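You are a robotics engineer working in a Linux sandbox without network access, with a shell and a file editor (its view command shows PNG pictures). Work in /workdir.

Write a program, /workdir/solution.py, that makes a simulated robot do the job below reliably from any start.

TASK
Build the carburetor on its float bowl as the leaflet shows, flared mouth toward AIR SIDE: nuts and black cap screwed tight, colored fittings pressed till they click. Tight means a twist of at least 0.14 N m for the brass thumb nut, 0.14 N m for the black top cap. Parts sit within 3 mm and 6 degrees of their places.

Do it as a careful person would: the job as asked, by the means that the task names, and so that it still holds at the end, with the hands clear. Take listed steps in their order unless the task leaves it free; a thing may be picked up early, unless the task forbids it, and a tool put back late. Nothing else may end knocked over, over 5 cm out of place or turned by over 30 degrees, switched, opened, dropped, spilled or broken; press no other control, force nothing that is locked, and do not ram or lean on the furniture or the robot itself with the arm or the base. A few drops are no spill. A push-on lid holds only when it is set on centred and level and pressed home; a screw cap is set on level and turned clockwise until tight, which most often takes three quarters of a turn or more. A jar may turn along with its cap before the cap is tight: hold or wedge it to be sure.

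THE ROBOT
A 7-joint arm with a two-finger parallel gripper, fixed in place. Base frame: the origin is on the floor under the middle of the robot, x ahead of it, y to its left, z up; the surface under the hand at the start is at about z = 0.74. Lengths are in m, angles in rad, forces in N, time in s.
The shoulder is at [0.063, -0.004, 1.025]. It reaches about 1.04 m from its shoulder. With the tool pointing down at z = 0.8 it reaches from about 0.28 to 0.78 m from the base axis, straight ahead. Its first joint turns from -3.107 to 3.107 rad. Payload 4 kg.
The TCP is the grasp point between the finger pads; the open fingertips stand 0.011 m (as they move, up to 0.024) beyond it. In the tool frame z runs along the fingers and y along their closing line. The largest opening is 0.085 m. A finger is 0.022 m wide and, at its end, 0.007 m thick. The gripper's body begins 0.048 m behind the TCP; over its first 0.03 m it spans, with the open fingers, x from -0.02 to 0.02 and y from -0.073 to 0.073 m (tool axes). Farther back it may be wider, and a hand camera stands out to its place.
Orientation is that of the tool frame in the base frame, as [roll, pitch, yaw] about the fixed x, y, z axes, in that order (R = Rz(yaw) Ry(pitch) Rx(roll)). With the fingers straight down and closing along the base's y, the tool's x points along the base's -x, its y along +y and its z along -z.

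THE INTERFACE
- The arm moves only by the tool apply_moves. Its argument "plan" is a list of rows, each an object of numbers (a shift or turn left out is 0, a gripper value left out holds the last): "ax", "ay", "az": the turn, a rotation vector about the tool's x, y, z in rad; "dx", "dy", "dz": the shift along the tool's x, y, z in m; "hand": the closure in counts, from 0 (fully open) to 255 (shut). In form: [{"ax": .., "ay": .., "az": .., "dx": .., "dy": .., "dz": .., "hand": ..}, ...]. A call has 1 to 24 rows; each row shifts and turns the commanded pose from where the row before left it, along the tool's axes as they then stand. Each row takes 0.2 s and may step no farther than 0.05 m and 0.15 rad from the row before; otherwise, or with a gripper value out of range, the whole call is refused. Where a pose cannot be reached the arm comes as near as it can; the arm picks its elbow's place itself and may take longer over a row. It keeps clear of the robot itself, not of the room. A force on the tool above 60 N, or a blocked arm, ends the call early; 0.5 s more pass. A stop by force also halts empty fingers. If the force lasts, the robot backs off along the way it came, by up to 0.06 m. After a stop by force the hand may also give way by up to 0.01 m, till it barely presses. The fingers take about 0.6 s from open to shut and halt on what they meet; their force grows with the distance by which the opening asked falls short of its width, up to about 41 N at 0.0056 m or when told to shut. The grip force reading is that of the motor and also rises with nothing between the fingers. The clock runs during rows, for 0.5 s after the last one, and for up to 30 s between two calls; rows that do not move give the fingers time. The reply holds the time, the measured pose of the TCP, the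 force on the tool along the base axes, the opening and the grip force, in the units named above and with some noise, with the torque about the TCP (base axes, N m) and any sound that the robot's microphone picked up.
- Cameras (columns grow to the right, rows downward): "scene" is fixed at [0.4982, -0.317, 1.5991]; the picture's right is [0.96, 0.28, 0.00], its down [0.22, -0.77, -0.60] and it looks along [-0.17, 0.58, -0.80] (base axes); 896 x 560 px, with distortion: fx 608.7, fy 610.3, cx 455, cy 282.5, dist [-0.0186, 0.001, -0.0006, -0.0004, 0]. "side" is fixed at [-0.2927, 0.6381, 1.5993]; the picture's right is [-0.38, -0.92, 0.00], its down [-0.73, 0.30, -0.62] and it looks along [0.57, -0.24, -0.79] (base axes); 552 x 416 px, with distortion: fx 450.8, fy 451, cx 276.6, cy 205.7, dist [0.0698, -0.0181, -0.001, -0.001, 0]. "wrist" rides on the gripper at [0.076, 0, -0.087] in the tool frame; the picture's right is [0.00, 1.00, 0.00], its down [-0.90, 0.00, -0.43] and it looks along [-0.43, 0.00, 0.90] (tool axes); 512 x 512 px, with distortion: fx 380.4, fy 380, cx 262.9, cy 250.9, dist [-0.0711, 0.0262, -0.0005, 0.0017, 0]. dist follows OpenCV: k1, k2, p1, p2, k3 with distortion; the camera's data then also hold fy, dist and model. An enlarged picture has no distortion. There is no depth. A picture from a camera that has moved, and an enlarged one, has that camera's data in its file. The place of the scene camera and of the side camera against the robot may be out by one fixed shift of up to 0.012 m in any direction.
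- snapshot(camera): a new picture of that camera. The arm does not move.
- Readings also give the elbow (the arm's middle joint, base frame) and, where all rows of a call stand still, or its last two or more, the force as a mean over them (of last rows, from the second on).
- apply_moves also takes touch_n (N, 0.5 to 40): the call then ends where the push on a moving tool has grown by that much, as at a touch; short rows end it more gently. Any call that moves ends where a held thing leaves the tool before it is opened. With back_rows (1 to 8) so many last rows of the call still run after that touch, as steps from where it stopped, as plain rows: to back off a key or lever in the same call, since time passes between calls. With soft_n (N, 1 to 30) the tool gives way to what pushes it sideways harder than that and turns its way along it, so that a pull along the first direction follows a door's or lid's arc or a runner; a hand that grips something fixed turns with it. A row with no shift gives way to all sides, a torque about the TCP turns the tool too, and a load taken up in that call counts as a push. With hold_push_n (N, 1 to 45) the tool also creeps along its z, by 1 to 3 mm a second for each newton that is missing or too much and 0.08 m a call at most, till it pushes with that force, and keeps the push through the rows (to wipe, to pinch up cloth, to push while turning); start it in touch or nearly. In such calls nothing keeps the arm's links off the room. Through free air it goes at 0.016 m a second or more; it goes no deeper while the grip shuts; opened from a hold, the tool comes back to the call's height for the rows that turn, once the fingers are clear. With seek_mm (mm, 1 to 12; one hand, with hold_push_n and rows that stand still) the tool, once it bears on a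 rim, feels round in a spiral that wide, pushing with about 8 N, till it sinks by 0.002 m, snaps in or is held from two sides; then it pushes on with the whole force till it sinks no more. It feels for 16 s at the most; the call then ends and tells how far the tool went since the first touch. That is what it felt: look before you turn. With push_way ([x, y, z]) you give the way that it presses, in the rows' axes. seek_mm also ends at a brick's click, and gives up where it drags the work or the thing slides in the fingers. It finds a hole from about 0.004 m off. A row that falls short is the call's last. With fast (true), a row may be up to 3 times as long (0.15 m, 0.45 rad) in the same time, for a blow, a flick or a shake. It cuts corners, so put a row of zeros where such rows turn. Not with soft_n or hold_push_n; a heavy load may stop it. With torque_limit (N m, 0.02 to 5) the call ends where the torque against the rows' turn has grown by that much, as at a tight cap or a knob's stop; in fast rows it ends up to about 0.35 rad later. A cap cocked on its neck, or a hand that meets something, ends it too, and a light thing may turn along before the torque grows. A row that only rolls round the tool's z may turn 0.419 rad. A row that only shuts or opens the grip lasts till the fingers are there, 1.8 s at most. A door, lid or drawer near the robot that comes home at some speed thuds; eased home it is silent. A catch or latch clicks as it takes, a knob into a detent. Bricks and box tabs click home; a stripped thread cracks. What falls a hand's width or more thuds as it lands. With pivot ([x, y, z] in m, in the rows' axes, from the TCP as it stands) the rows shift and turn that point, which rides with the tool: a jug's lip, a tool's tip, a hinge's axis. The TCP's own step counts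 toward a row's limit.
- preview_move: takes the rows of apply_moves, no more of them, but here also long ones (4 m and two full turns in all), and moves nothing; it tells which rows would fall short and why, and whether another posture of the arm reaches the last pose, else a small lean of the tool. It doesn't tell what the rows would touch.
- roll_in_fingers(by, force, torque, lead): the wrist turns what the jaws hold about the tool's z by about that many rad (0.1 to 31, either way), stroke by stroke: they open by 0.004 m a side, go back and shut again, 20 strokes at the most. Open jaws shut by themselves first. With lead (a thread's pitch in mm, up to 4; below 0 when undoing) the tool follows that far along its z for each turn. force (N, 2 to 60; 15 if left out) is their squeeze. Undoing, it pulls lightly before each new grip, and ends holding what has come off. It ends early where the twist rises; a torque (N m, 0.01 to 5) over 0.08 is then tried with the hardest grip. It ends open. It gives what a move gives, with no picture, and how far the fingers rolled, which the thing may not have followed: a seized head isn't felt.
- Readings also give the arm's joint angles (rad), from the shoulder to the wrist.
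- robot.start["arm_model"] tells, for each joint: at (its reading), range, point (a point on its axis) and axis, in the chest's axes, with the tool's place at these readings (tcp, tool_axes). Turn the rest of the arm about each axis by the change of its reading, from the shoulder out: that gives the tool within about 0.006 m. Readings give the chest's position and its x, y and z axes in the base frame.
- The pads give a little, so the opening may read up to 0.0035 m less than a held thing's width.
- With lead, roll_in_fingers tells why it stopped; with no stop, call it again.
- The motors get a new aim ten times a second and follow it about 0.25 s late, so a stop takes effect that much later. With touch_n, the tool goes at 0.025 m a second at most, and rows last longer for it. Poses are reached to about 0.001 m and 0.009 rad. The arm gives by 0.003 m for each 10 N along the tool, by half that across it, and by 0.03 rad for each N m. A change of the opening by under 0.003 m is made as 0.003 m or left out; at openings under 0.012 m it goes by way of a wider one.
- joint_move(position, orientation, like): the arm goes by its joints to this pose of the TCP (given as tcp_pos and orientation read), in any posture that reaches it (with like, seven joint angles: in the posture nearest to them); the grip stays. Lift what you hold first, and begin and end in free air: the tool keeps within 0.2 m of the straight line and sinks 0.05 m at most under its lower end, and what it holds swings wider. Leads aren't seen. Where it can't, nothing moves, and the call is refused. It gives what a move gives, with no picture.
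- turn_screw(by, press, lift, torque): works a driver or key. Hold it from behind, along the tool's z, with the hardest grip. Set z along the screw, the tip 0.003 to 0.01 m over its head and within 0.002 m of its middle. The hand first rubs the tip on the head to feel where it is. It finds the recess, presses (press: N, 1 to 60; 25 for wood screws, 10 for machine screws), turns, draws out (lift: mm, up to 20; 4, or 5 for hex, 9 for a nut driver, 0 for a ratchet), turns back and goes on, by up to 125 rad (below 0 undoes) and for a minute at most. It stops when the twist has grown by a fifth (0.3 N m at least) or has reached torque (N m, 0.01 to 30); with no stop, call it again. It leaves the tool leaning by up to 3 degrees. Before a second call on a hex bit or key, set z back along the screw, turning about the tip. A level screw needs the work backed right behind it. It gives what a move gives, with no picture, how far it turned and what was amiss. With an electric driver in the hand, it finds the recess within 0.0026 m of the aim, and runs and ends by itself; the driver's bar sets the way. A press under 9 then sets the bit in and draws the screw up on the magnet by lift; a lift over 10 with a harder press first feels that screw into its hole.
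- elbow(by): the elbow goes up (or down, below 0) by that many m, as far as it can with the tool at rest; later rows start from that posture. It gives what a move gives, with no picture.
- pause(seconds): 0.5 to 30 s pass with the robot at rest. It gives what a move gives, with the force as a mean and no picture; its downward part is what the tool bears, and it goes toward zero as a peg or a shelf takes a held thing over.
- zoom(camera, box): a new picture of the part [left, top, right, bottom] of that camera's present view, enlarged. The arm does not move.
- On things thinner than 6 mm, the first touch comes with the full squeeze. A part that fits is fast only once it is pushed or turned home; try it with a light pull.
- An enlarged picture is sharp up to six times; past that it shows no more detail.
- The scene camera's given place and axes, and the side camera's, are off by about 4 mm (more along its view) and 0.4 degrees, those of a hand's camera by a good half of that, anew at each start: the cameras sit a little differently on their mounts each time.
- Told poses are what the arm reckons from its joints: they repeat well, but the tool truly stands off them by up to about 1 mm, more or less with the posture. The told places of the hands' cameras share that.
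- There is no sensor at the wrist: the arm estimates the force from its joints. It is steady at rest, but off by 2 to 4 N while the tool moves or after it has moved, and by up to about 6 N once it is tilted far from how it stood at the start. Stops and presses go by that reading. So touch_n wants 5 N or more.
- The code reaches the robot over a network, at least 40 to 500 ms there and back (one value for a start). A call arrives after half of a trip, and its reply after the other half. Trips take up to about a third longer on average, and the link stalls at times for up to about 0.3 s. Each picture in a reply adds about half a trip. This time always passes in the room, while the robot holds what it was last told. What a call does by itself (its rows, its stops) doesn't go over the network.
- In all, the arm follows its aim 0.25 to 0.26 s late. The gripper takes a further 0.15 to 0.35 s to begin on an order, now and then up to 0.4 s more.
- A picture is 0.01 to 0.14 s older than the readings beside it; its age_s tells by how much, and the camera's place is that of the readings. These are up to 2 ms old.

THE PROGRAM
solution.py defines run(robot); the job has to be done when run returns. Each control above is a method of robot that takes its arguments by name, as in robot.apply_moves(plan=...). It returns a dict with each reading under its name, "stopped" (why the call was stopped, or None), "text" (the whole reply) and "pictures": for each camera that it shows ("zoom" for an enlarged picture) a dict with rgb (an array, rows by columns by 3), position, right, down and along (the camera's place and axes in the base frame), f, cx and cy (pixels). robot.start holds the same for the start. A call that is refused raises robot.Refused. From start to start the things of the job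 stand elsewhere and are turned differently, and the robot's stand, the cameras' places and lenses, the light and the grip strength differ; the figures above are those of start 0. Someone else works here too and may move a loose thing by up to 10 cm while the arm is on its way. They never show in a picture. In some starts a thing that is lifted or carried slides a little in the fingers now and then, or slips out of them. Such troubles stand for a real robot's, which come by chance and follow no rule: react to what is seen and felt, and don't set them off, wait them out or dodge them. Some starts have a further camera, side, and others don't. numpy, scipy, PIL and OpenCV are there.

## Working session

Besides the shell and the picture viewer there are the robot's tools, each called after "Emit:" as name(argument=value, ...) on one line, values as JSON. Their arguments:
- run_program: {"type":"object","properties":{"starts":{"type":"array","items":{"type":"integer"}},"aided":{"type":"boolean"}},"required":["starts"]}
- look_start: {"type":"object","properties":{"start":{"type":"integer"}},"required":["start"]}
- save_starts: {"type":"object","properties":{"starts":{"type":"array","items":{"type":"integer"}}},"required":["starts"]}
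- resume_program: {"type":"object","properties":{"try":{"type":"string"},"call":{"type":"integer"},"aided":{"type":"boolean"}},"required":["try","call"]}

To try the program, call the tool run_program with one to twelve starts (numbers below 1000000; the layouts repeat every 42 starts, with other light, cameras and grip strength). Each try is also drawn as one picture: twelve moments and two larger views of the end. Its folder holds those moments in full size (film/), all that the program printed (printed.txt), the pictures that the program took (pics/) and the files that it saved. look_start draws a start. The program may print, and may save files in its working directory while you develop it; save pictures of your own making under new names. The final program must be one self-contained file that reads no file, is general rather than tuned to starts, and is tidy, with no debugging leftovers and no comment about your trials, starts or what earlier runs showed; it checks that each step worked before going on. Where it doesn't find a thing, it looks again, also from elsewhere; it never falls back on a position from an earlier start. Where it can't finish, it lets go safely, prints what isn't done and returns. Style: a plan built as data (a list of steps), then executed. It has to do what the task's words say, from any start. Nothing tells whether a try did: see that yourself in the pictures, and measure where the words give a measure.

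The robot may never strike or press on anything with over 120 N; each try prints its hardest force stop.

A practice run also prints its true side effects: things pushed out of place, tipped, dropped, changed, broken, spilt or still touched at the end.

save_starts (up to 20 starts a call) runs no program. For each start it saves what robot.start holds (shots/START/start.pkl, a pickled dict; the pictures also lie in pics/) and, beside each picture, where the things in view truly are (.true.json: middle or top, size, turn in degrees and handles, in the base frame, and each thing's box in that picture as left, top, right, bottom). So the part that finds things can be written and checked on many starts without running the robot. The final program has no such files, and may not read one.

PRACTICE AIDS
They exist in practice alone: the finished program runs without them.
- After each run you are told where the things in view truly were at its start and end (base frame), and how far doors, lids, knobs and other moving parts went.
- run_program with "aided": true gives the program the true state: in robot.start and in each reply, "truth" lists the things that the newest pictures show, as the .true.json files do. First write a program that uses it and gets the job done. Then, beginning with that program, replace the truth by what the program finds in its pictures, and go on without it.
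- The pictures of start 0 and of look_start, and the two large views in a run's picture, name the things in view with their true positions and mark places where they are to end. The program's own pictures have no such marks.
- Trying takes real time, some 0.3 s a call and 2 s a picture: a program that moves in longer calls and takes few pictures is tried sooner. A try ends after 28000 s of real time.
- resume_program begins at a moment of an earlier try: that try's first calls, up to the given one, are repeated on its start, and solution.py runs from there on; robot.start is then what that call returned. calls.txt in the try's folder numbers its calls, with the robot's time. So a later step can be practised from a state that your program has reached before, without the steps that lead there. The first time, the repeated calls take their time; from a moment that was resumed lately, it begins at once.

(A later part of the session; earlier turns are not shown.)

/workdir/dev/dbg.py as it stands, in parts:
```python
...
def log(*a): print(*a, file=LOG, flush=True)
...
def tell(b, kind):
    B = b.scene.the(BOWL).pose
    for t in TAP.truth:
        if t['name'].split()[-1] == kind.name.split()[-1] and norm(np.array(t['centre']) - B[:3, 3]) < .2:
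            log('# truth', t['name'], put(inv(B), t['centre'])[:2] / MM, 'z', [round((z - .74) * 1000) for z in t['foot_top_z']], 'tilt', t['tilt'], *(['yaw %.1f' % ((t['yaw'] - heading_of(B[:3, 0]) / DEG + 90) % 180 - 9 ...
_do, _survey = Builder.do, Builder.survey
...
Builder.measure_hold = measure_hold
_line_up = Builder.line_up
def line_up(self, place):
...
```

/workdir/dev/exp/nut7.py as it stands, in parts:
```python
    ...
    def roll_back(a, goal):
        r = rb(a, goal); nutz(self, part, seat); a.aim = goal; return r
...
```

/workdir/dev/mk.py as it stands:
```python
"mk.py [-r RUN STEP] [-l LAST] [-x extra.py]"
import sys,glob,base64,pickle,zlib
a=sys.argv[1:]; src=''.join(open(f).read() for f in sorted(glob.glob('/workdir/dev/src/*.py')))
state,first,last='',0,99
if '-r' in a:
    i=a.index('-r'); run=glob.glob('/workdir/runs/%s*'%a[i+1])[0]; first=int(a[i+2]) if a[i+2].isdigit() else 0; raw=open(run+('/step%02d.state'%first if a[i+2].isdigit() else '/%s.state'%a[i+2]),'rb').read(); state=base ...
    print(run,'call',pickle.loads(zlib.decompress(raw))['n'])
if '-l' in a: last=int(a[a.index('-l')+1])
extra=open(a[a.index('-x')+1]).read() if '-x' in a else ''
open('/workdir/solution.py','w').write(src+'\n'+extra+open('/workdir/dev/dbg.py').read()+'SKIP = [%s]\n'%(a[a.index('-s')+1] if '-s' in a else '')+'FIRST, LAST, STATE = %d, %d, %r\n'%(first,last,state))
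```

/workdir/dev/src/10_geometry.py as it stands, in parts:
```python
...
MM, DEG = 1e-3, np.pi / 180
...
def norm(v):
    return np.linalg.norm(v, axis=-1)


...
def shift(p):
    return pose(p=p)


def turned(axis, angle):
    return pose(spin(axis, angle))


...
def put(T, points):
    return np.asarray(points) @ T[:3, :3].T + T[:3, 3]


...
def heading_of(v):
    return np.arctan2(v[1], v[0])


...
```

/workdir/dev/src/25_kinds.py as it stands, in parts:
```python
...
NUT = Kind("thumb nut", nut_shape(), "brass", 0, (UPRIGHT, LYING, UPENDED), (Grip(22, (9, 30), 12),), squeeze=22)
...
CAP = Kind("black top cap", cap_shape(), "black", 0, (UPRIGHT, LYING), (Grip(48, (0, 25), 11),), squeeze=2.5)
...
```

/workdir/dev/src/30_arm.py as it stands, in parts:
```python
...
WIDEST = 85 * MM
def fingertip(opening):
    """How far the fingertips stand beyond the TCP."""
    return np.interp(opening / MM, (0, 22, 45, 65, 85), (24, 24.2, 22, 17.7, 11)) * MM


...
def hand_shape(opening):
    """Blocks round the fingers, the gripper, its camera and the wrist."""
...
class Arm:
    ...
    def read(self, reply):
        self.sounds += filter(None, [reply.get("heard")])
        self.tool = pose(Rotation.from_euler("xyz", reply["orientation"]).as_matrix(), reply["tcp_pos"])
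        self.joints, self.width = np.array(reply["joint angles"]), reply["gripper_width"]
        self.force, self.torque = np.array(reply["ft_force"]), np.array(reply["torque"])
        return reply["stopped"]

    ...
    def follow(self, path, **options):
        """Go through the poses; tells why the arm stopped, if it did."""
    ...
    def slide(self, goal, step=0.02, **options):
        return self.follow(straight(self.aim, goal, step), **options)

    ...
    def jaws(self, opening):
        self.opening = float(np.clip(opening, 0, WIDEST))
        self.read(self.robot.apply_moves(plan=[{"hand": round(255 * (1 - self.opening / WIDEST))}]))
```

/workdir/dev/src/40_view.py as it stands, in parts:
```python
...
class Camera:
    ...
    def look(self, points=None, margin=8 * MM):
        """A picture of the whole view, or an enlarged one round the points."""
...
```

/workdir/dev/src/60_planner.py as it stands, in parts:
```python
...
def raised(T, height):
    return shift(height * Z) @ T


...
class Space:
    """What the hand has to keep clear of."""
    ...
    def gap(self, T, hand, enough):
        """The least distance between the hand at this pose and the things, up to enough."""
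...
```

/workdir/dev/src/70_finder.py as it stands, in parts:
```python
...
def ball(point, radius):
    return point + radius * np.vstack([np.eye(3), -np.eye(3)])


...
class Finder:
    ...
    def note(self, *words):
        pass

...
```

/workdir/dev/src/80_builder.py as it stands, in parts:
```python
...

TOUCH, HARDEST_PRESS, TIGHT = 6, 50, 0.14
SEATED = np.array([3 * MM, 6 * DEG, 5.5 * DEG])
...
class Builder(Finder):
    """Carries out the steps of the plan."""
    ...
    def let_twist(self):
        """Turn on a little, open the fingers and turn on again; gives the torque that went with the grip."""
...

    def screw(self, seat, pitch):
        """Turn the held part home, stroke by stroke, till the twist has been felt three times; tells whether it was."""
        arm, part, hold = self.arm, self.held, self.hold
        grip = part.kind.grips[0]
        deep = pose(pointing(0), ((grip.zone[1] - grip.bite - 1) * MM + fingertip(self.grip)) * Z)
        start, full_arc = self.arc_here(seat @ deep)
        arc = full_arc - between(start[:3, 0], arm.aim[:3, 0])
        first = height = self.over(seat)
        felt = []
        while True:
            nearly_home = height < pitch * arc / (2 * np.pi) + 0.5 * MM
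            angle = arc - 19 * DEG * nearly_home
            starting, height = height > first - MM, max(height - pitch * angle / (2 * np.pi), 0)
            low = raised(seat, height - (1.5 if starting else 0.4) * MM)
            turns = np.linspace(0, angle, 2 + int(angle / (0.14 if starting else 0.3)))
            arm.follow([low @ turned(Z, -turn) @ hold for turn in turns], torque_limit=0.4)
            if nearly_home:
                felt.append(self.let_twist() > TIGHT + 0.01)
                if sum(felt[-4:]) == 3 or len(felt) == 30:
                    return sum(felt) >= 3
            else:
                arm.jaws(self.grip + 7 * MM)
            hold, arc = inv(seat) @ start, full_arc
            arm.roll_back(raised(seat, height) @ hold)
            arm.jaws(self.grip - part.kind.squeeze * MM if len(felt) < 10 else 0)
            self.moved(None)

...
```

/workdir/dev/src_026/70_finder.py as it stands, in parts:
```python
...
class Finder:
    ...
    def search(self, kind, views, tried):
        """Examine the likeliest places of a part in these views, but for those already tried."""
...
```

```bash
cd /workdir; grep -n "def nut_shape" -A6 dev/src/20_shapes.py; cat > dev/exp/nut9.py <<'EOF'
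def nutz(b, part, seat, tag):
    aim = b.arm.aim; v = b.camera.look(put(seat, ball(.02 * Z, .03))); b.arm.aim = aim
    t = [t for t in TAP.truth if t['name'].split()[-1] == part.kind.name.split()[-1] and norm(np.array(t['centre'][:2]) - seat[:2, 3]) < .01]
    log('# nut', tag, [(x['foot_top_z'][0], x['yaw'], x['tilt']) for x in t], (v.tool - seat)[:3, 3] / MM)

def experiment(self):
    arm, part, seat, start, arc = self.arm, self.held, self.seat_, self.start_, self.arc_
    turns = np.linspace(0, arc, 7)
    nutz(self, part, seat, 'first')
    for k in range(8):
        arm.roll_back(start); arm.jaws(0); arm.follow([start @ turned(Z, t) for t in turns]); arm.jaws(self.grip + 7 * MM); nutz(self, part, seat, 'pinch')
    top = raised(start, 30 * MM + fingertip(16 * MM) - (start - seat)[2, 3])
    arm.roll_back(start); arm.slide(raised(top, 5 * MM)); arm.jaws(16 * MM)
    for press in (25, 25, 25, 45, 45, 45, 45):
        arm.roll_back(raised(top, 4 * MM)); arm.follow([arm.aim] * 3); f0 = arm.force; depth = 0
        while depth < 40 * MM and arm.force[2] - f0[2] < press - 4:
            depth += 4 * MM; arm.follow([raised(top, -depth)] * 3)
        f1, off = arm.force - f0, (arm.tool - top)[:3, 3] / MM
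        arm.follow([raised(top, -depth) @ turned(Z, t) for t in turns]); f2, t2, w = arm.force - f0, arm.torque[2], arm.width / MM
        arm.slide(raised(arm.aim, depth + 4 * MM), 10 * MM)
        log('# top', press, depth / MM, f1, off, f2, '%.2f w %.1f' % (t2, w)); nutz(self, part, seat, 'top')
    arm.roll_back(raised(top, 4 * MM)); arm.follow([arm.aim] * 3); f0 = arm.force; R = top[:3, :3]
    T = raised(top, -5 * MM) @ shift(-4 * MM * X); arm.slide(raised(T, 9 * MM)); arm.slide(T, 2 * MM); f = []
    for k in range(10):
        arm.follow([T @ shift(1.5 * MM * k * X)] * 3); f.append((arm.force - f0) @ R)
    log('# top drag', np.array(f)[:, 0], 'press', np.array(f)[:, 2]); arm.slide(raised(arm.aim, 20 * MM))
EOF
python3 dev/mk.py -r 037_start46 home -x dev/exp/nut9.py
```

```text
81:def nut_shape():
82-    s = Shape().lathe("brass", (7.9, 0), (7.9, 9), (11, 9), (11, 30))
83-    return s.rings((7.8, 0.2), (11, 8.9), (10.9, 30))
84-
85-
86-def inlet_shape():
87-    s = Shape().lathe("steel", (2.6, 0), (3.6, 1), (3.6, 9), (7, 9), (7, 23), (3, 23), (3, 30), (4, 30), (2.8, 36))
/workdir/runs/037_start46 call 338
```

Emit:
resume_program(try="037_start46", call=338, aided=true)

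```text
start 46: the program ran to its end; ended at 874 s after 128 calls; force stops 0; side effects: none; picture: runs/038_start46/film.png
truly, at the start (base frame, m): black float middle [0.41, 0.265, 0.752], turned 121.0 degrees; black float middle [0.084, 0.661, 0.752], turned 119.0 degrees; green bowl gasket middle [0.106, 0.502, 0.755], turned -45.0 degrees; carburetor body middle [0.29, 0.398, 0.779], turned 114.0 degrees; throttle slide middle [0.477, 0.24, 0.769], turned 73.0 degrees; brass jet needle middle [0.588, 0.262, 0.778], turned -45.0 degrees; slide spring middle [0.326, 0.228, 0.752], turned 92.0 degrees; brass thumb nut middle [0.287, 0.65, 0.751], turned 24.0 degrees; brass thumb nut middle [0.471, 0.494, 0.751], turned -60.0 degrees; black top cap middle [0.769, 0.182, 0.758], turned -29.0 degrees; red cable boot middle [0.585, 0.301, 0.748], turned -70.0 degrees; blue choke plunger middle [0.623, 0.066, 0.748], turned -101.0 degrees; yellow vent cap middle [0.672, 0.177, 0.773], turned -45.0 degrees; white fuel inlet middle [0.714, 0.134, 0.779], turned -45.0 degrees
truly, at the end (base frame, m): green bowl gasket middle [0.47, 0.378, 0.794], turned 136.0 degrees; carburetor body middle [0.469, 0.377, 0.834], turned -45.0 degrees; throttle slide middle [0.477, 0.24, 0.769], turned 73.0 degrees; brass jet needle middle [0.588, 0.262, 0.778], turned -45.0 degrees; slide spring middle [0.326, 0.228, 0.752], turned 92.0 degrees; brass thumb nut middle [0.287, 0.65, 0.751], turned 24.0 degrees; brass thumb nut middle [0.425, 0.424, 0.815], turned -89.0 degrees; black top cap middle [0.769, 0.182, 0.758], turned -29.0 degrees; red cable boot middle [0.585, 0.301, 0.748], turned -70.0 degrees; blue choke plunger middle [0.623, 0.066, 0.748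], turned -101.0 degrees; yellow vent cap middle [0.672, 0.177, 0.773], turned -45.0 degrees; white fuel inlet middle [0.714, 0.134, 0.779], turned -45.0 degrees; carburetor leaflet middle [0.49, 0.713, 0.873], turned -36.0 degrees; tip-up leaflet middle [0.796, 0.365, 0.873], turned 135.0 degrees
```

```bash
cd /workdir; d=$(ls -d runs/*_start46 | tail -1); echo $d; grep -E "^# nut|^# push|^# top|^# home|^screw|Trace|Error|stopped|heard" $d/log.txt | cut -c1-260
```

```text
runs/038_start46
# nut first [(0.8, -68.0, 0)] [-0.3 -1.  42.2]
# nut pinch [(0.8, -68.0, 0)] [-1.2  0.1 42.3]
# nut pinch [(0.8, -69.0, 0)] [-1.  -0.4 41.9]
# nut pinch [(0.8, -69.0, 0)] [-0.6 -0.3 42.4]
# nut pinch [(0.8, -69.0, 0)] [-0.7 -0.5 42. ]
# nut pinch [(0.8, -69.0, 0)] [-0.7  0.  42.2]
# nut pinch [(0.8, -69.0, 0)] [-0.9 -0.6 42.3]
# nut pinch [(0.8, -69.0, 0)] [-1.4 -0.6 41.8]
# nut pinch [(0.8, -69.0, 0)] [-1.6  0.2 41.9]
# top 25 12.0 [-2.8 -2.3 21.6] [-0.9  2.1  1.8] [ -2.8 -10.2  23. ] 0.00 w 17.3
# nut top [(0.8, -77.0, 0)] [-1.6  0.1 59.3]
# top 25 12.0 [-2.8 -5.4 22.1] [-1.   1.   1.5] [-0.9 -8.4 24.2] -0.10 w 17.3
# nut top [(0.8, -78.0, 0)] [-1.4  0.  59. ]
  405 apply {'n': 2} z=116.1 F=[ 0.9 -1.9  1. ] tz=-0.120 w=11.5 g=0 stopped in row 2: the held thing left the tool 
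# top 25 12.0 [-1.9 -3.7 21.3] [-0.9  1.   1.3] [ -1.3 -10.2  22.2] 0.05 w 17.5
# nut top [(0.8, -79.0, 0)] [-1.6  0.1 57.8]
# top 45 28.0 [ -5.9 -11.1  47.1] [0.4 0.5 1.8] [ -8.2 -19.8  44.5] 0.13 w 25.7
# nut top [(0.8, -84.0, 0)] [-0.2 -0.8 57.7]
  428 apply {'n': 3} z=115.8 F=[ 0.8 -1.   1.6] tz=-0.160 w=15.6 g=0 stopped in row 3: the held thing left the tool 
# top 45 24.0 [-4.3 -6.6 41. ] [-0.3  1.7  1.4] [ -4.4 -20.5  41.2] 0.27 w 19.2
# nut top [(0.8, -87.0, 0)] [-0.1 -0.5 57.6]
  438 apply {'n': 7} z=99.4 F=[-1.8 -2.   3.4] tz=-0.060 w=25.7 g=11 stopped in row 7: the held thing left the tool 
# top 45 24.0 [-4.8 -8.4 41.3] [0.2 0.8 1.7] [-2.6 -1.5  2.6] -0.06 w 25.7
# nut top [(0.8, -89.0, 0)] [ 3.2  1.6 68.6]
# top 45 24.0 [-4.9 -7.8 41.8] [0.7 1.3 1.3] [ 2.  -3.3 17.6] 0.04 w 26.4
# nut top [(0.8, -89.0, 0)] [ 0.3 -0.1 57.1]
# top drag [ 2.1  0.6 -1.3 -4.7 -5.5 -6.1 -6.8 -6.7 -6.8 -6.2] press [-14.  -13.8 -13.3 -12.7 -12.  -12.  -11.5 -11.6 -11.4 -12. ]
```

```bash
cd /workdir; cat > dev/tw2.py <<'EOF'
import glob,re,os,numpy as np
rows=[]
for d in sorted(glob.glob('/workdir/runs/03[0-6]_*')):
    if '033' in d or '034' in d: continue
    L=open(d+'/log.txt').read().split('\n'); step=4 if d.split('/')[-1][:3] in('035','036') else None; acc={}
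    for i,l in enumerate(L):
        if l.startswith('=='): step=int(l.split()[1])
        if l.startswith('# twist') and step in(4,5,12):
            c=[x for x in L[i-7:i]]
            try:
                tz=[float(re.search(r'tz=(\S+)',x).group(1)) for x in c]; g=float(re.search(r' g=(\d+)',c[2]).group(1))
            except Exception: continue
            acc.setdefault('cap' if step==12 else 'nut',[]).append((g,tz[2]-tz[3],np.mean(tz[:3])-np.mean(tz[4:]),tz[2]-tz[4]))
    if 'nut' in acc:
        a=np.array(acc['nut']); rows+=list(a)
a=np.array(rows)
for lo,hi in((20,26),(26,30),(30,34),(34,38),(38,42),(42,50)):
    b=a[(a[:,0]>=lo)&(a[:,0]<hi)]
    print(lo,hi,len(b),'g %.0f'%b[:,0].mean(),' '.join('med %.3f sd %.3f |'%(np.median(b[:,k]),b[:,k].std()) for k in(1,2,3)))
EOF
python3 dev/tw2.py; sed -n '/# nut pinch/,$p' runs/038_start46/log.txt | sed -n '36,62p' | cut -c1-130
```

```text
20 26 91 g 25 med 0.100 sd 0.127 | med 0.087 sd 0.111 | med 0.060 sd 0.136 |
26 30 52 g 28 med 0.120 sd 0.051 | med 0.137 sd 0.078 | med 0.125 sd 0.068 |
30 34 126 g 32 med 0.180 sd 0.093 | med 0.152 sd 0.087 | med 0.170 sd 0.102 |
34 38 133 g 36 med 0.160 sd 0.096 | med 0.167 sd 0.087 | med 0.170 sd 0.109 |
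38 42 96 g 39 med 0.205 sd 0.083 | med 0.185 sd 0.087 | med 0.230 sd 0.112 |
42 50 30 g 43 med 0.165 sd 0.086 | med 0.190 sd 0.074 | med 0.145 sd 0.085 |
# nut pinch [(0.8, -69.0, 0)] [-1.6  0.2 41.9]
  380 apply {'n': 5} z=101.0 F=[ 0.8 -1.6  0.7] tz=-0.010 w=29.3 g=0  
  381 apply {'n': 1} z=118.7 F=[ 0.2 -1.3 -1.1] tz=-0.280 w=29.3 g=0  
  382 apply {'n': 1, 'hand': 207} z=118.7 F=[ 0.1 -1.3 -1. ] tz=-0.280 w=16.1 g=0  
  383 apply {'n': 2} z=117.4 F=[ 0.  -1.2 -0.5] tz=-0.200 w=16.1 g=0  
  384 apply {'n': 3} z=117.4 F=[ 0.  -1.3 -0.5] tz=-0.220 w=16.1 g=0  
  385 apply {'n': 3} z=114.1 F=[-1.8 -2.8  9.3] tz=-0.030 w=16.3 g=1  
  386 apply {'n': 3} z=114.0 F=[-2.9 -4.7 15.5] tz=-0.030 w=16.8 g=1  
  387 apply {'n': 3} z=114.3 F=[-2.8 -3.6 21.1] tz=-0.090 w=16.3 g=2  
  388 apply {'n': 7} z=113.8 F=[ -2.8 -11.5  22.5] tz=0.000 w=17.3 g=2  
  389 apply {'n': 2} z=117.3 F=[-1.1  0.  -0.9] tz=-0.260 w=15.6 g=0  
# top 25 12.0 [-2.8 -2.3 21.6] [-0.9  2.1  1.8] [ -2.8 -10.2  23. ] 0.00 w 17.3
# nut top [(0.8, -77.0, 0)] [-1.6  0.1 59.3]
  391 apply {'n': 5} z=118.2 F=[-0.1 -1.4 -0.2] tz=0.010 w=15.6 g=0  
  392 apply {'n': 3} z=117.5 F=[-0.4 -1.6 -0.8] tz=0.090 w=15.6 g=0  
  393 apply {'n': 3} z=114.1 F=[-1.2 -3.7  7.9] tz=0.150 w=16.1 g=1  
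  394 apply {'n': 3} z=114.1 F=[-2.3 -5.5 14.7] tz=0.150 w=16.3 g=2  
  395 apply {'n': 3} z=114.0 F=[-3.2 -7.  21.3] tz=0.140 w=16.8 g=2  
  396 apply {'n': 7} z=113.8 F=[ -1.3 -10.   23.4] tz=-0.100 w=17.3 g=2  
  397 apply {'n': 2} z=117.2 F=[ 0.  -0.9  1.3] tz=-0.020 w=16.1 g=0  
# top 25 12.0 [-2.8 -5.4 22.1] [-1.   1.   1.5] [-0.9 -8.4 24.2] -0.10 w 17.3
# nut top [(0.8, -78.0, 0)] [-1.4  0.  59. ]
  399 apply {'n': 5} z=117.4 F=[-0.8 -1.4  1. ] tz=-0.070 w=16.1 g=0  
  400 apply {'n': 3} z=117.2 F=[-0.1 -1.2  1. ] tz=-0.100 w=16.1 g=0  
  401 apply {'n': 3} z=114.0 F=[-0.2 -1.9  9.3] tz=-0.280 w=16.3 g=1  
  402 apply {'n': 3} z=113.9 F=[-1.2 -3.4 15.7] tz=-0.280 w=16.8 g=1  
  403 apply {'n': 3} z=113.8 F=[-2.  -4.9 22.3] tz=-0.290 w=17.3 g=2  
```

```bash
cd /workdir; cat > dev/exp/nut10.py <<'EOF'
def nutz(b, part, seat):
    aim = b.arm.aim; v = b.camera.look(put(seat, ball(.02 * Z, .03))); b.arm.aim = aim
    t = [t for t in TAP.truth if t['name'].split()[-1] == part.kind.name.split()[-1] and norm(np.array(t['centre'][:2]) - seat[:2, 3]) < .01]
    return [x['yaw'] for x in t]

def experiment(self):
    arm, part, seat, start, arc = self.arm, self.held, self.seat_, self.start_, self.arc_
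    mid = start @ turned(Z, 45 * DEG); R = mid[:3, :3]
    mid = raised(mid, 15 * MM + fingertip(WIDEST) - (mid - seat)[2, 3])
    arm.slide(start @ turned(Z, 45 * DEG)); arm.slide(raised(mid, 30 * MM)); arm.jaws(WIDEST)
    at = lambda x, push: mid @ shift(np.array([x, -31.5 - push, 0]) * MM)
    sp = Space(self.scene, part); log('# gaps', [round(sp.gap(at(x, 0), hand_shape(WIDEST), .02) / MM) for x in (-14, -7, 0, 7, 14)], nutz(self, part, seat))
    arm.slide(raised(at(7, -4), 30 * MM)); arm.slide(at(7, -4), 5 * MM)
    for want in (8, 12, 16, 20, 25, 30, 36, 42):
        arm.slide(at(7, -4)); arm.follow([arm.aim] * 3); f0 = arm.force; push = 0; F = lambda: (arm.force - f0) @ R
        while push < 30 and F()[1] < want - 2:
            push += 1.5; arm.follow([at(7, push)] * 3)
        f = [F()]
        for x in (3, -1, -5, -8, -11):
            arm.follow([at(x + 2, push)] + [at(x, push)] * 3); f.append(F())
        arm.slide(at(-11, -4), 3 * MM); arm.follow([arm.aim] * 3); f.append(F())
        log('# side', want, push, 'fx', np.array(f)[:, 0], 'fy', np.array(f)[:, 1], nutz(self, part, seat))
EOF
python3 dev/mk.py -r 037_start46 home -x dev/exp/nut10.py
```

```text
/workdir/runs/037_start46 call 338
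```

Emit:
resume_program(try="037_start46", call=338, aided=true)

```text
start 46: the program ran to its end; ended at 901 s after 160 calls; force stops 0; side effects: none; picture: runs/039_start46/film.png
truly, at the start (base frame, m): black float middle [0.41, 0.265, 0.752], turned 121.0 degrees; black float middle [0.084, 0.661, 0.752], turned 119.0 degrees; green bowl gasket middle [0.106, 0.502, 0.755], turned -45.0 degrees; carburetor body middle [0.29, 0.398, 0.779], turned 114.0 degrees; throttle slide middle [0.477, 0.24, 0.769], turned 73.0 degrees; brass jet needle middle [0.588, 0.262, 0.778], turned -45.0 degrees; slide spring middle [0.326, 0.228, 0.752], turned 92.0 degrees; brass thumb nut middle [0.287, 0.65, 0.751], turned 24.0 degrees; brass thumb nut middle [0.471, 0.494, 0.751], turned -60.0 degrees; black top cap middle [0.769, 0.182, 0.758], turned -29.0 degrees; red cable boot middle [0.585, 0.301, 0.748], turned -70.0 degrees; blue choke plunger middle [0.623, 0.066, 0.748], turned -101.0 degrees; yellow vent cap middle [0.672, 0.177, 0.773], turned -45.0 degrees; white fuel inlet middle [0.714, 0.134, 0.779], turned -45.0 degrees
truly, at the end (base frame, m): green bowl gasket middle [0.47, 0.378, 0.794], turned 136.0 degrees; carburetor body middle [0.469, 0.377, 0.834], turned -45.0 degrees; throttle slide middle [0.477, 0.24, 0.769], turned 73.0 degrees; brass jet needle middle [0.588, 0.262, 0.778], turned -45.0 degrees; slide spring middle [0.326, 0.228, 0.752], turned 92.0 degrees; brass thumb nut middle [0.287, 0.65, 0.751], turned 24.0 degrees; brass thumb nut middle [0.425, 0.424, 0.815], turned -69.0 degrees; black top cap middle [0.769, 0.182, 0.758], turned -29.0 degrees; red cable boot middle [0.585, 0.301, 0.748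], turned -70.0 degrees; blue choke plunger middle [0.623, 0.066, 0.748], turned -101.0 degrees; yellow vent cap middle [0.672, 0.177, 0.773], turned -45.0 degrees; white fuel inlet middle [0.714, 0.134, 0.779], turned -45.0 degrees; carburetor leaflet middle [0.49, 0.713, 0.873], turned -36.0 degrees; tip-up leaflet middle [0.796, 0.365, 0.873], turned 135.0 degrees
```

```bash
cd /workdir; d=$(ls -d runs/*_start46 | tail -1); echo $d; grep -E "^# gaps|^# side|Trace|Error|stopped|heard" $d/log.txt | cut -c1-260
```

```text
runs/039_start46
# gaps [8, 8, 8, 8, 9] [-68.0]
# side 8 3.0 fx [-0.3  2.3  3.5  4.   3.7  3.5  0.5] fy [ 7.8  6.8  6.1  6.1  5.8  7.  -0.1] [-68.0]
# side 12 4.5 fx [-0.2  4.   5.2  5.7  6.1  6.3  0.7] fy [10.5 10.7  9.   8.3  8.2  8.8 -1.7] [-68.0]
# side 16 7.5 fx [1.6 5.3 7.9 8.8 9.3 9.2 1.6] fy [16.5 16.3 15.2 13.6 13.9 13.2 -0.2] [-68.0]
# side 20 9.0 fx [0.2 4.8 7.7 8.7 9.6 9.7 1.3] fy [19.3 19.5 18.3 17.7 17.  16.4 -0.7] [-68.0]
# side 25 12.0 fx [ 0.4  4.3  8.4 10.6 10.9 11.5  0.3] fy [23.9 23.9 23.9 23.1 20.1 20.3 -0.8] [-68.0]
# side 30 15.0 fx [ 0.7  5.3  8.8 12.3 13.6 14.1  1.1] fy [28.7 30.9 30.1 29.3 28.5 26.8 -0.8] [-68.0]
# side 36 30.0 fx [ 0.4  4.8  8.4 11.6 13.3 15.5  2.2] fy [33.3 33.5 33.4 32.9 32.1 31.4 -1.6] [-68.0]
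# side 42 30.0 fx [ 0.4  4.8  9.5 11.8 13.4 15.1  1.6] fy [34.2 34.1 33.7 33.2 32.4 32.1 -0.2] [-69.0]
```

```bash
cd /workdir; python3 - <<'EOF'
import sys; sys.path.insert(0,'dev'); from sub import sub
sub('30_arm.py','''        self.joints, self.width = np.array(reply["joint angles"]), reply["gripper_width"]
''','''        self.joints, self.width, self.pinch = np.array(reply["joint angles"]), reply["gripper_width"], reply["grasp_force"]
''')
sub('80_builder.py','''TOUCH, HARDEST_PRESS, TIGHT = 6, 50, 0.14''','''TOUCH, BEARING, FIRM_PINCH, HARDEST_PRESS, TIGHT = 6, 22, 35, 50, 0.14''',
'''    def screw(self, seat, pitch):''','''    def bear_round(self, seat, start, arc):
        """Turn a nut on with the fingertips bearing on its rim, which twists it harder than a weak pinch does."""
        arm, opening = self.arm, 15 * MM
        top = raised(start, self.held.kind.shape.top + fingertip(opening) - (start - seat)[2, 3])
        for _ in range(2):
            arm.slide(raised(arm.aim, (top - arm.aim)[2, 3] + 6 * MM), 10 * MM)
            arm.aim = arm.tool
            arm.jaws(opening)
            arm.roll_back(raised(top, 4 * MM))
            idle = arm.force[2]
            for depth in range(4, 20, 3):
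                if arm.force[2] - idle < BEARING:
                    arm.follow([raised(top, -depth * MM)] * 2)
            self.note("bearing", arm.force, arm.width / MM, (arm.tool - top)[:3, 3] / MM)
            arm.follow([arm.aim @ turned(Z, turn) for turn in np.linspace(0, arc, 2 + int(arc / 0.25))])
            self.note("borne", arm.force, arm.width / MM, (arm.tool - top)[:3, 3] / MM)
        arm.slide(raised(arm.aim, (top - arm.aim)[2, 3] + 6 * MM), 10 * MM)

    def screw(self, seat, pitch):''',
'''            if nearly_home:
                felt.append(self.let_twist() > TIGHT + 0.01)
                if sum(felt[-4:]) == 3 or len(felt) == 30:
                    return sum(felt) >= 3
''','''            if nearly_home:
                weak = part.kind is NUT and arm.pinch < FIRM_PINCH
                felt.append(self.let_twist() > TIGHT + 0.01)
                if sum(felt[-4:]) == 3 or len(felt) == 30:
                    if weak:
                        self.bear_round(seat, start, full_arc)
                    return sum(felt) >= 3
''')
import re
s=open('dev/dbg.py').read()
s=s.replace("if kind.sides else []))","if kind.sides else ['yaw %.0f bowl %.0f' % (t['yaw'], heading_of(B[:3, 0]) / DEG)] if kind in (NUT, CAP) else []))")
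s=s.replace("_line_up = Builder.line_up","""_br = Builder.bear_round
def bear_round(self, seat, *a):
    aim = self.arm.aim; self.camera.look(self.held.corners); self.arm.aim = aim; tell(self, NUT); _br(self, seat, *a)
Builder.bear_round = bear_round
_line_up = Builder.line_up""")
open('dev/dbg.py','w').write(s)
EOF
sed -n '/def arc_here/,/def square_up/p' dev/src/80_builder.py; python3 dev/mk.py -l 5
```

```text
    def arc_here(self, T):
        """The free turn of the hand at this place that begins nearest to how it is turned now: its first pose and its angle."""
        space = Space(self.scene, self.held)
        for margin in (2 * MM, 0.5 * MM):
            for first, angle in self.planner.arcs(T, self.grip, space, margin):
                if between(first[:3, 0], self.arm.aim[:3, 0]) < 25 * DEG:
                    return first, angle - 5 * DEG
        raise Trouble(f"there is no room to turn the {self.held.kind.name}")

    def bear_round(self, seat, start, arc):
        """Turn a nut on with the fingertips bearing on its rim, which twists it harder than a weak pinch does."""
        arm, opening = self.arm, 15 * MM
        top = raised(start, self.held.kind.shape.top + fingertip(opening) - (start - seat)[2, 3])
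        for _ in range(2):
            arm.slide(raised(arm.aim, (top - arm.aim)[2, 3] + 6 * MM), 10 * MM)
            arm.aim = arm.tool
            arm.jaws(opening)
            arm.roll_back(raised(top, 4 * MM))
            idle = arm.force[2]
            for depth in range(4, 20, 3):
                if arm.force[2] - idle < BEARING:
                    arm.follow([raised(top, -depth * MM)] * 2)
            self.note("bearing", arm.force, arm.width / MM, (arm.tool - top)[:3, 3] / MM)
            arm.follow([arm.aim @ turned(Z, turn) for turn in np.linspace(0, arc, 2 + int(arc / 0.25))])
            self.note("borne", arm.force, arm.width / MM, (arm.tool - top)[:3, 3] / MM)
        arm.slide(raised(arm.aim, (top - arm.aim)[2, 3] + 6 * MM), 10 * MM)

    def screw(self, seat, pitch):
        """Turn the held part home, stroke by stroke, till the twist has been felt three times; tells whether it was."""
        arm, part, hold = self.arm, self.held, self.hold
        grip = part.kind.grips[0]
        deep = pose(pointing(0), ((grip.zone[1] - grip.bite - 1) * MM + fingertip(self.grip)) * Z)
        start, full_arc = self.arc_here(seat @ deep)
        arc = full_arc - between(start[:3, 0], arm.aim[:3, 0])
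        first = height = self.over(seat)
        felt = []
        while True:
            nearly_home = height < pitch * arc / (2 * np.pi) + 0.5 * MM
            angle = arc - 19 * DEG * nearly_home
            starting, height = height > first - MM, max(height - pitch * angle / (2 * np.pi), 0)
            low = raised(seat, height - (1.5 if starting else 0.4) * MM)
            turns = np.linspace(0, angle, 2 + int(angle / (0.14 if starting else 0.3)))
            arm.follow([low @ turned(Z, -turn) @ hold for turn in turns], torque_limit=0.4)
            if nearly_home:
                weak = part.kind is NUT and arm.pinch < FIRM_PINCH
                felt.append(self.let_twist() > TIGHT + 0.01)
                if sum(felt[-4:]) == 3 or len(felt) == 30:
                    if weak:
                        self.bear_round(seat, start, full_arc)
                    return sum(felt) >= 3
            else:
                arm.jaws(self.grip + 7 * MM)
            hold, arc = inv(seat) @ start, full_arc
            arm.roll_back(raised(seat, height) @ hold)
            arm.jaws(self.grip - part.kind.squeeze * MM if len(felt) < 10 else 0)
            self.moved(None)

    def square_up(self, part, seat):
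```

```bash
cd /workdir; python3 dev/mk.py; python3 -c "import ast;ast.parse(open('solution.py').read())"; cat dev/br.sh
```

```text
#!/bin/bash
# brief log
awk '/^# (grasp|over|check|trouble|truth|twist|variant)|^==|^Traceback|Error|^cpu/{print}' $1/log.txt | cut -c1-${2:-110} | awk '/^# (over|twist)/{printf "%s ", $3; next} {print}'
```

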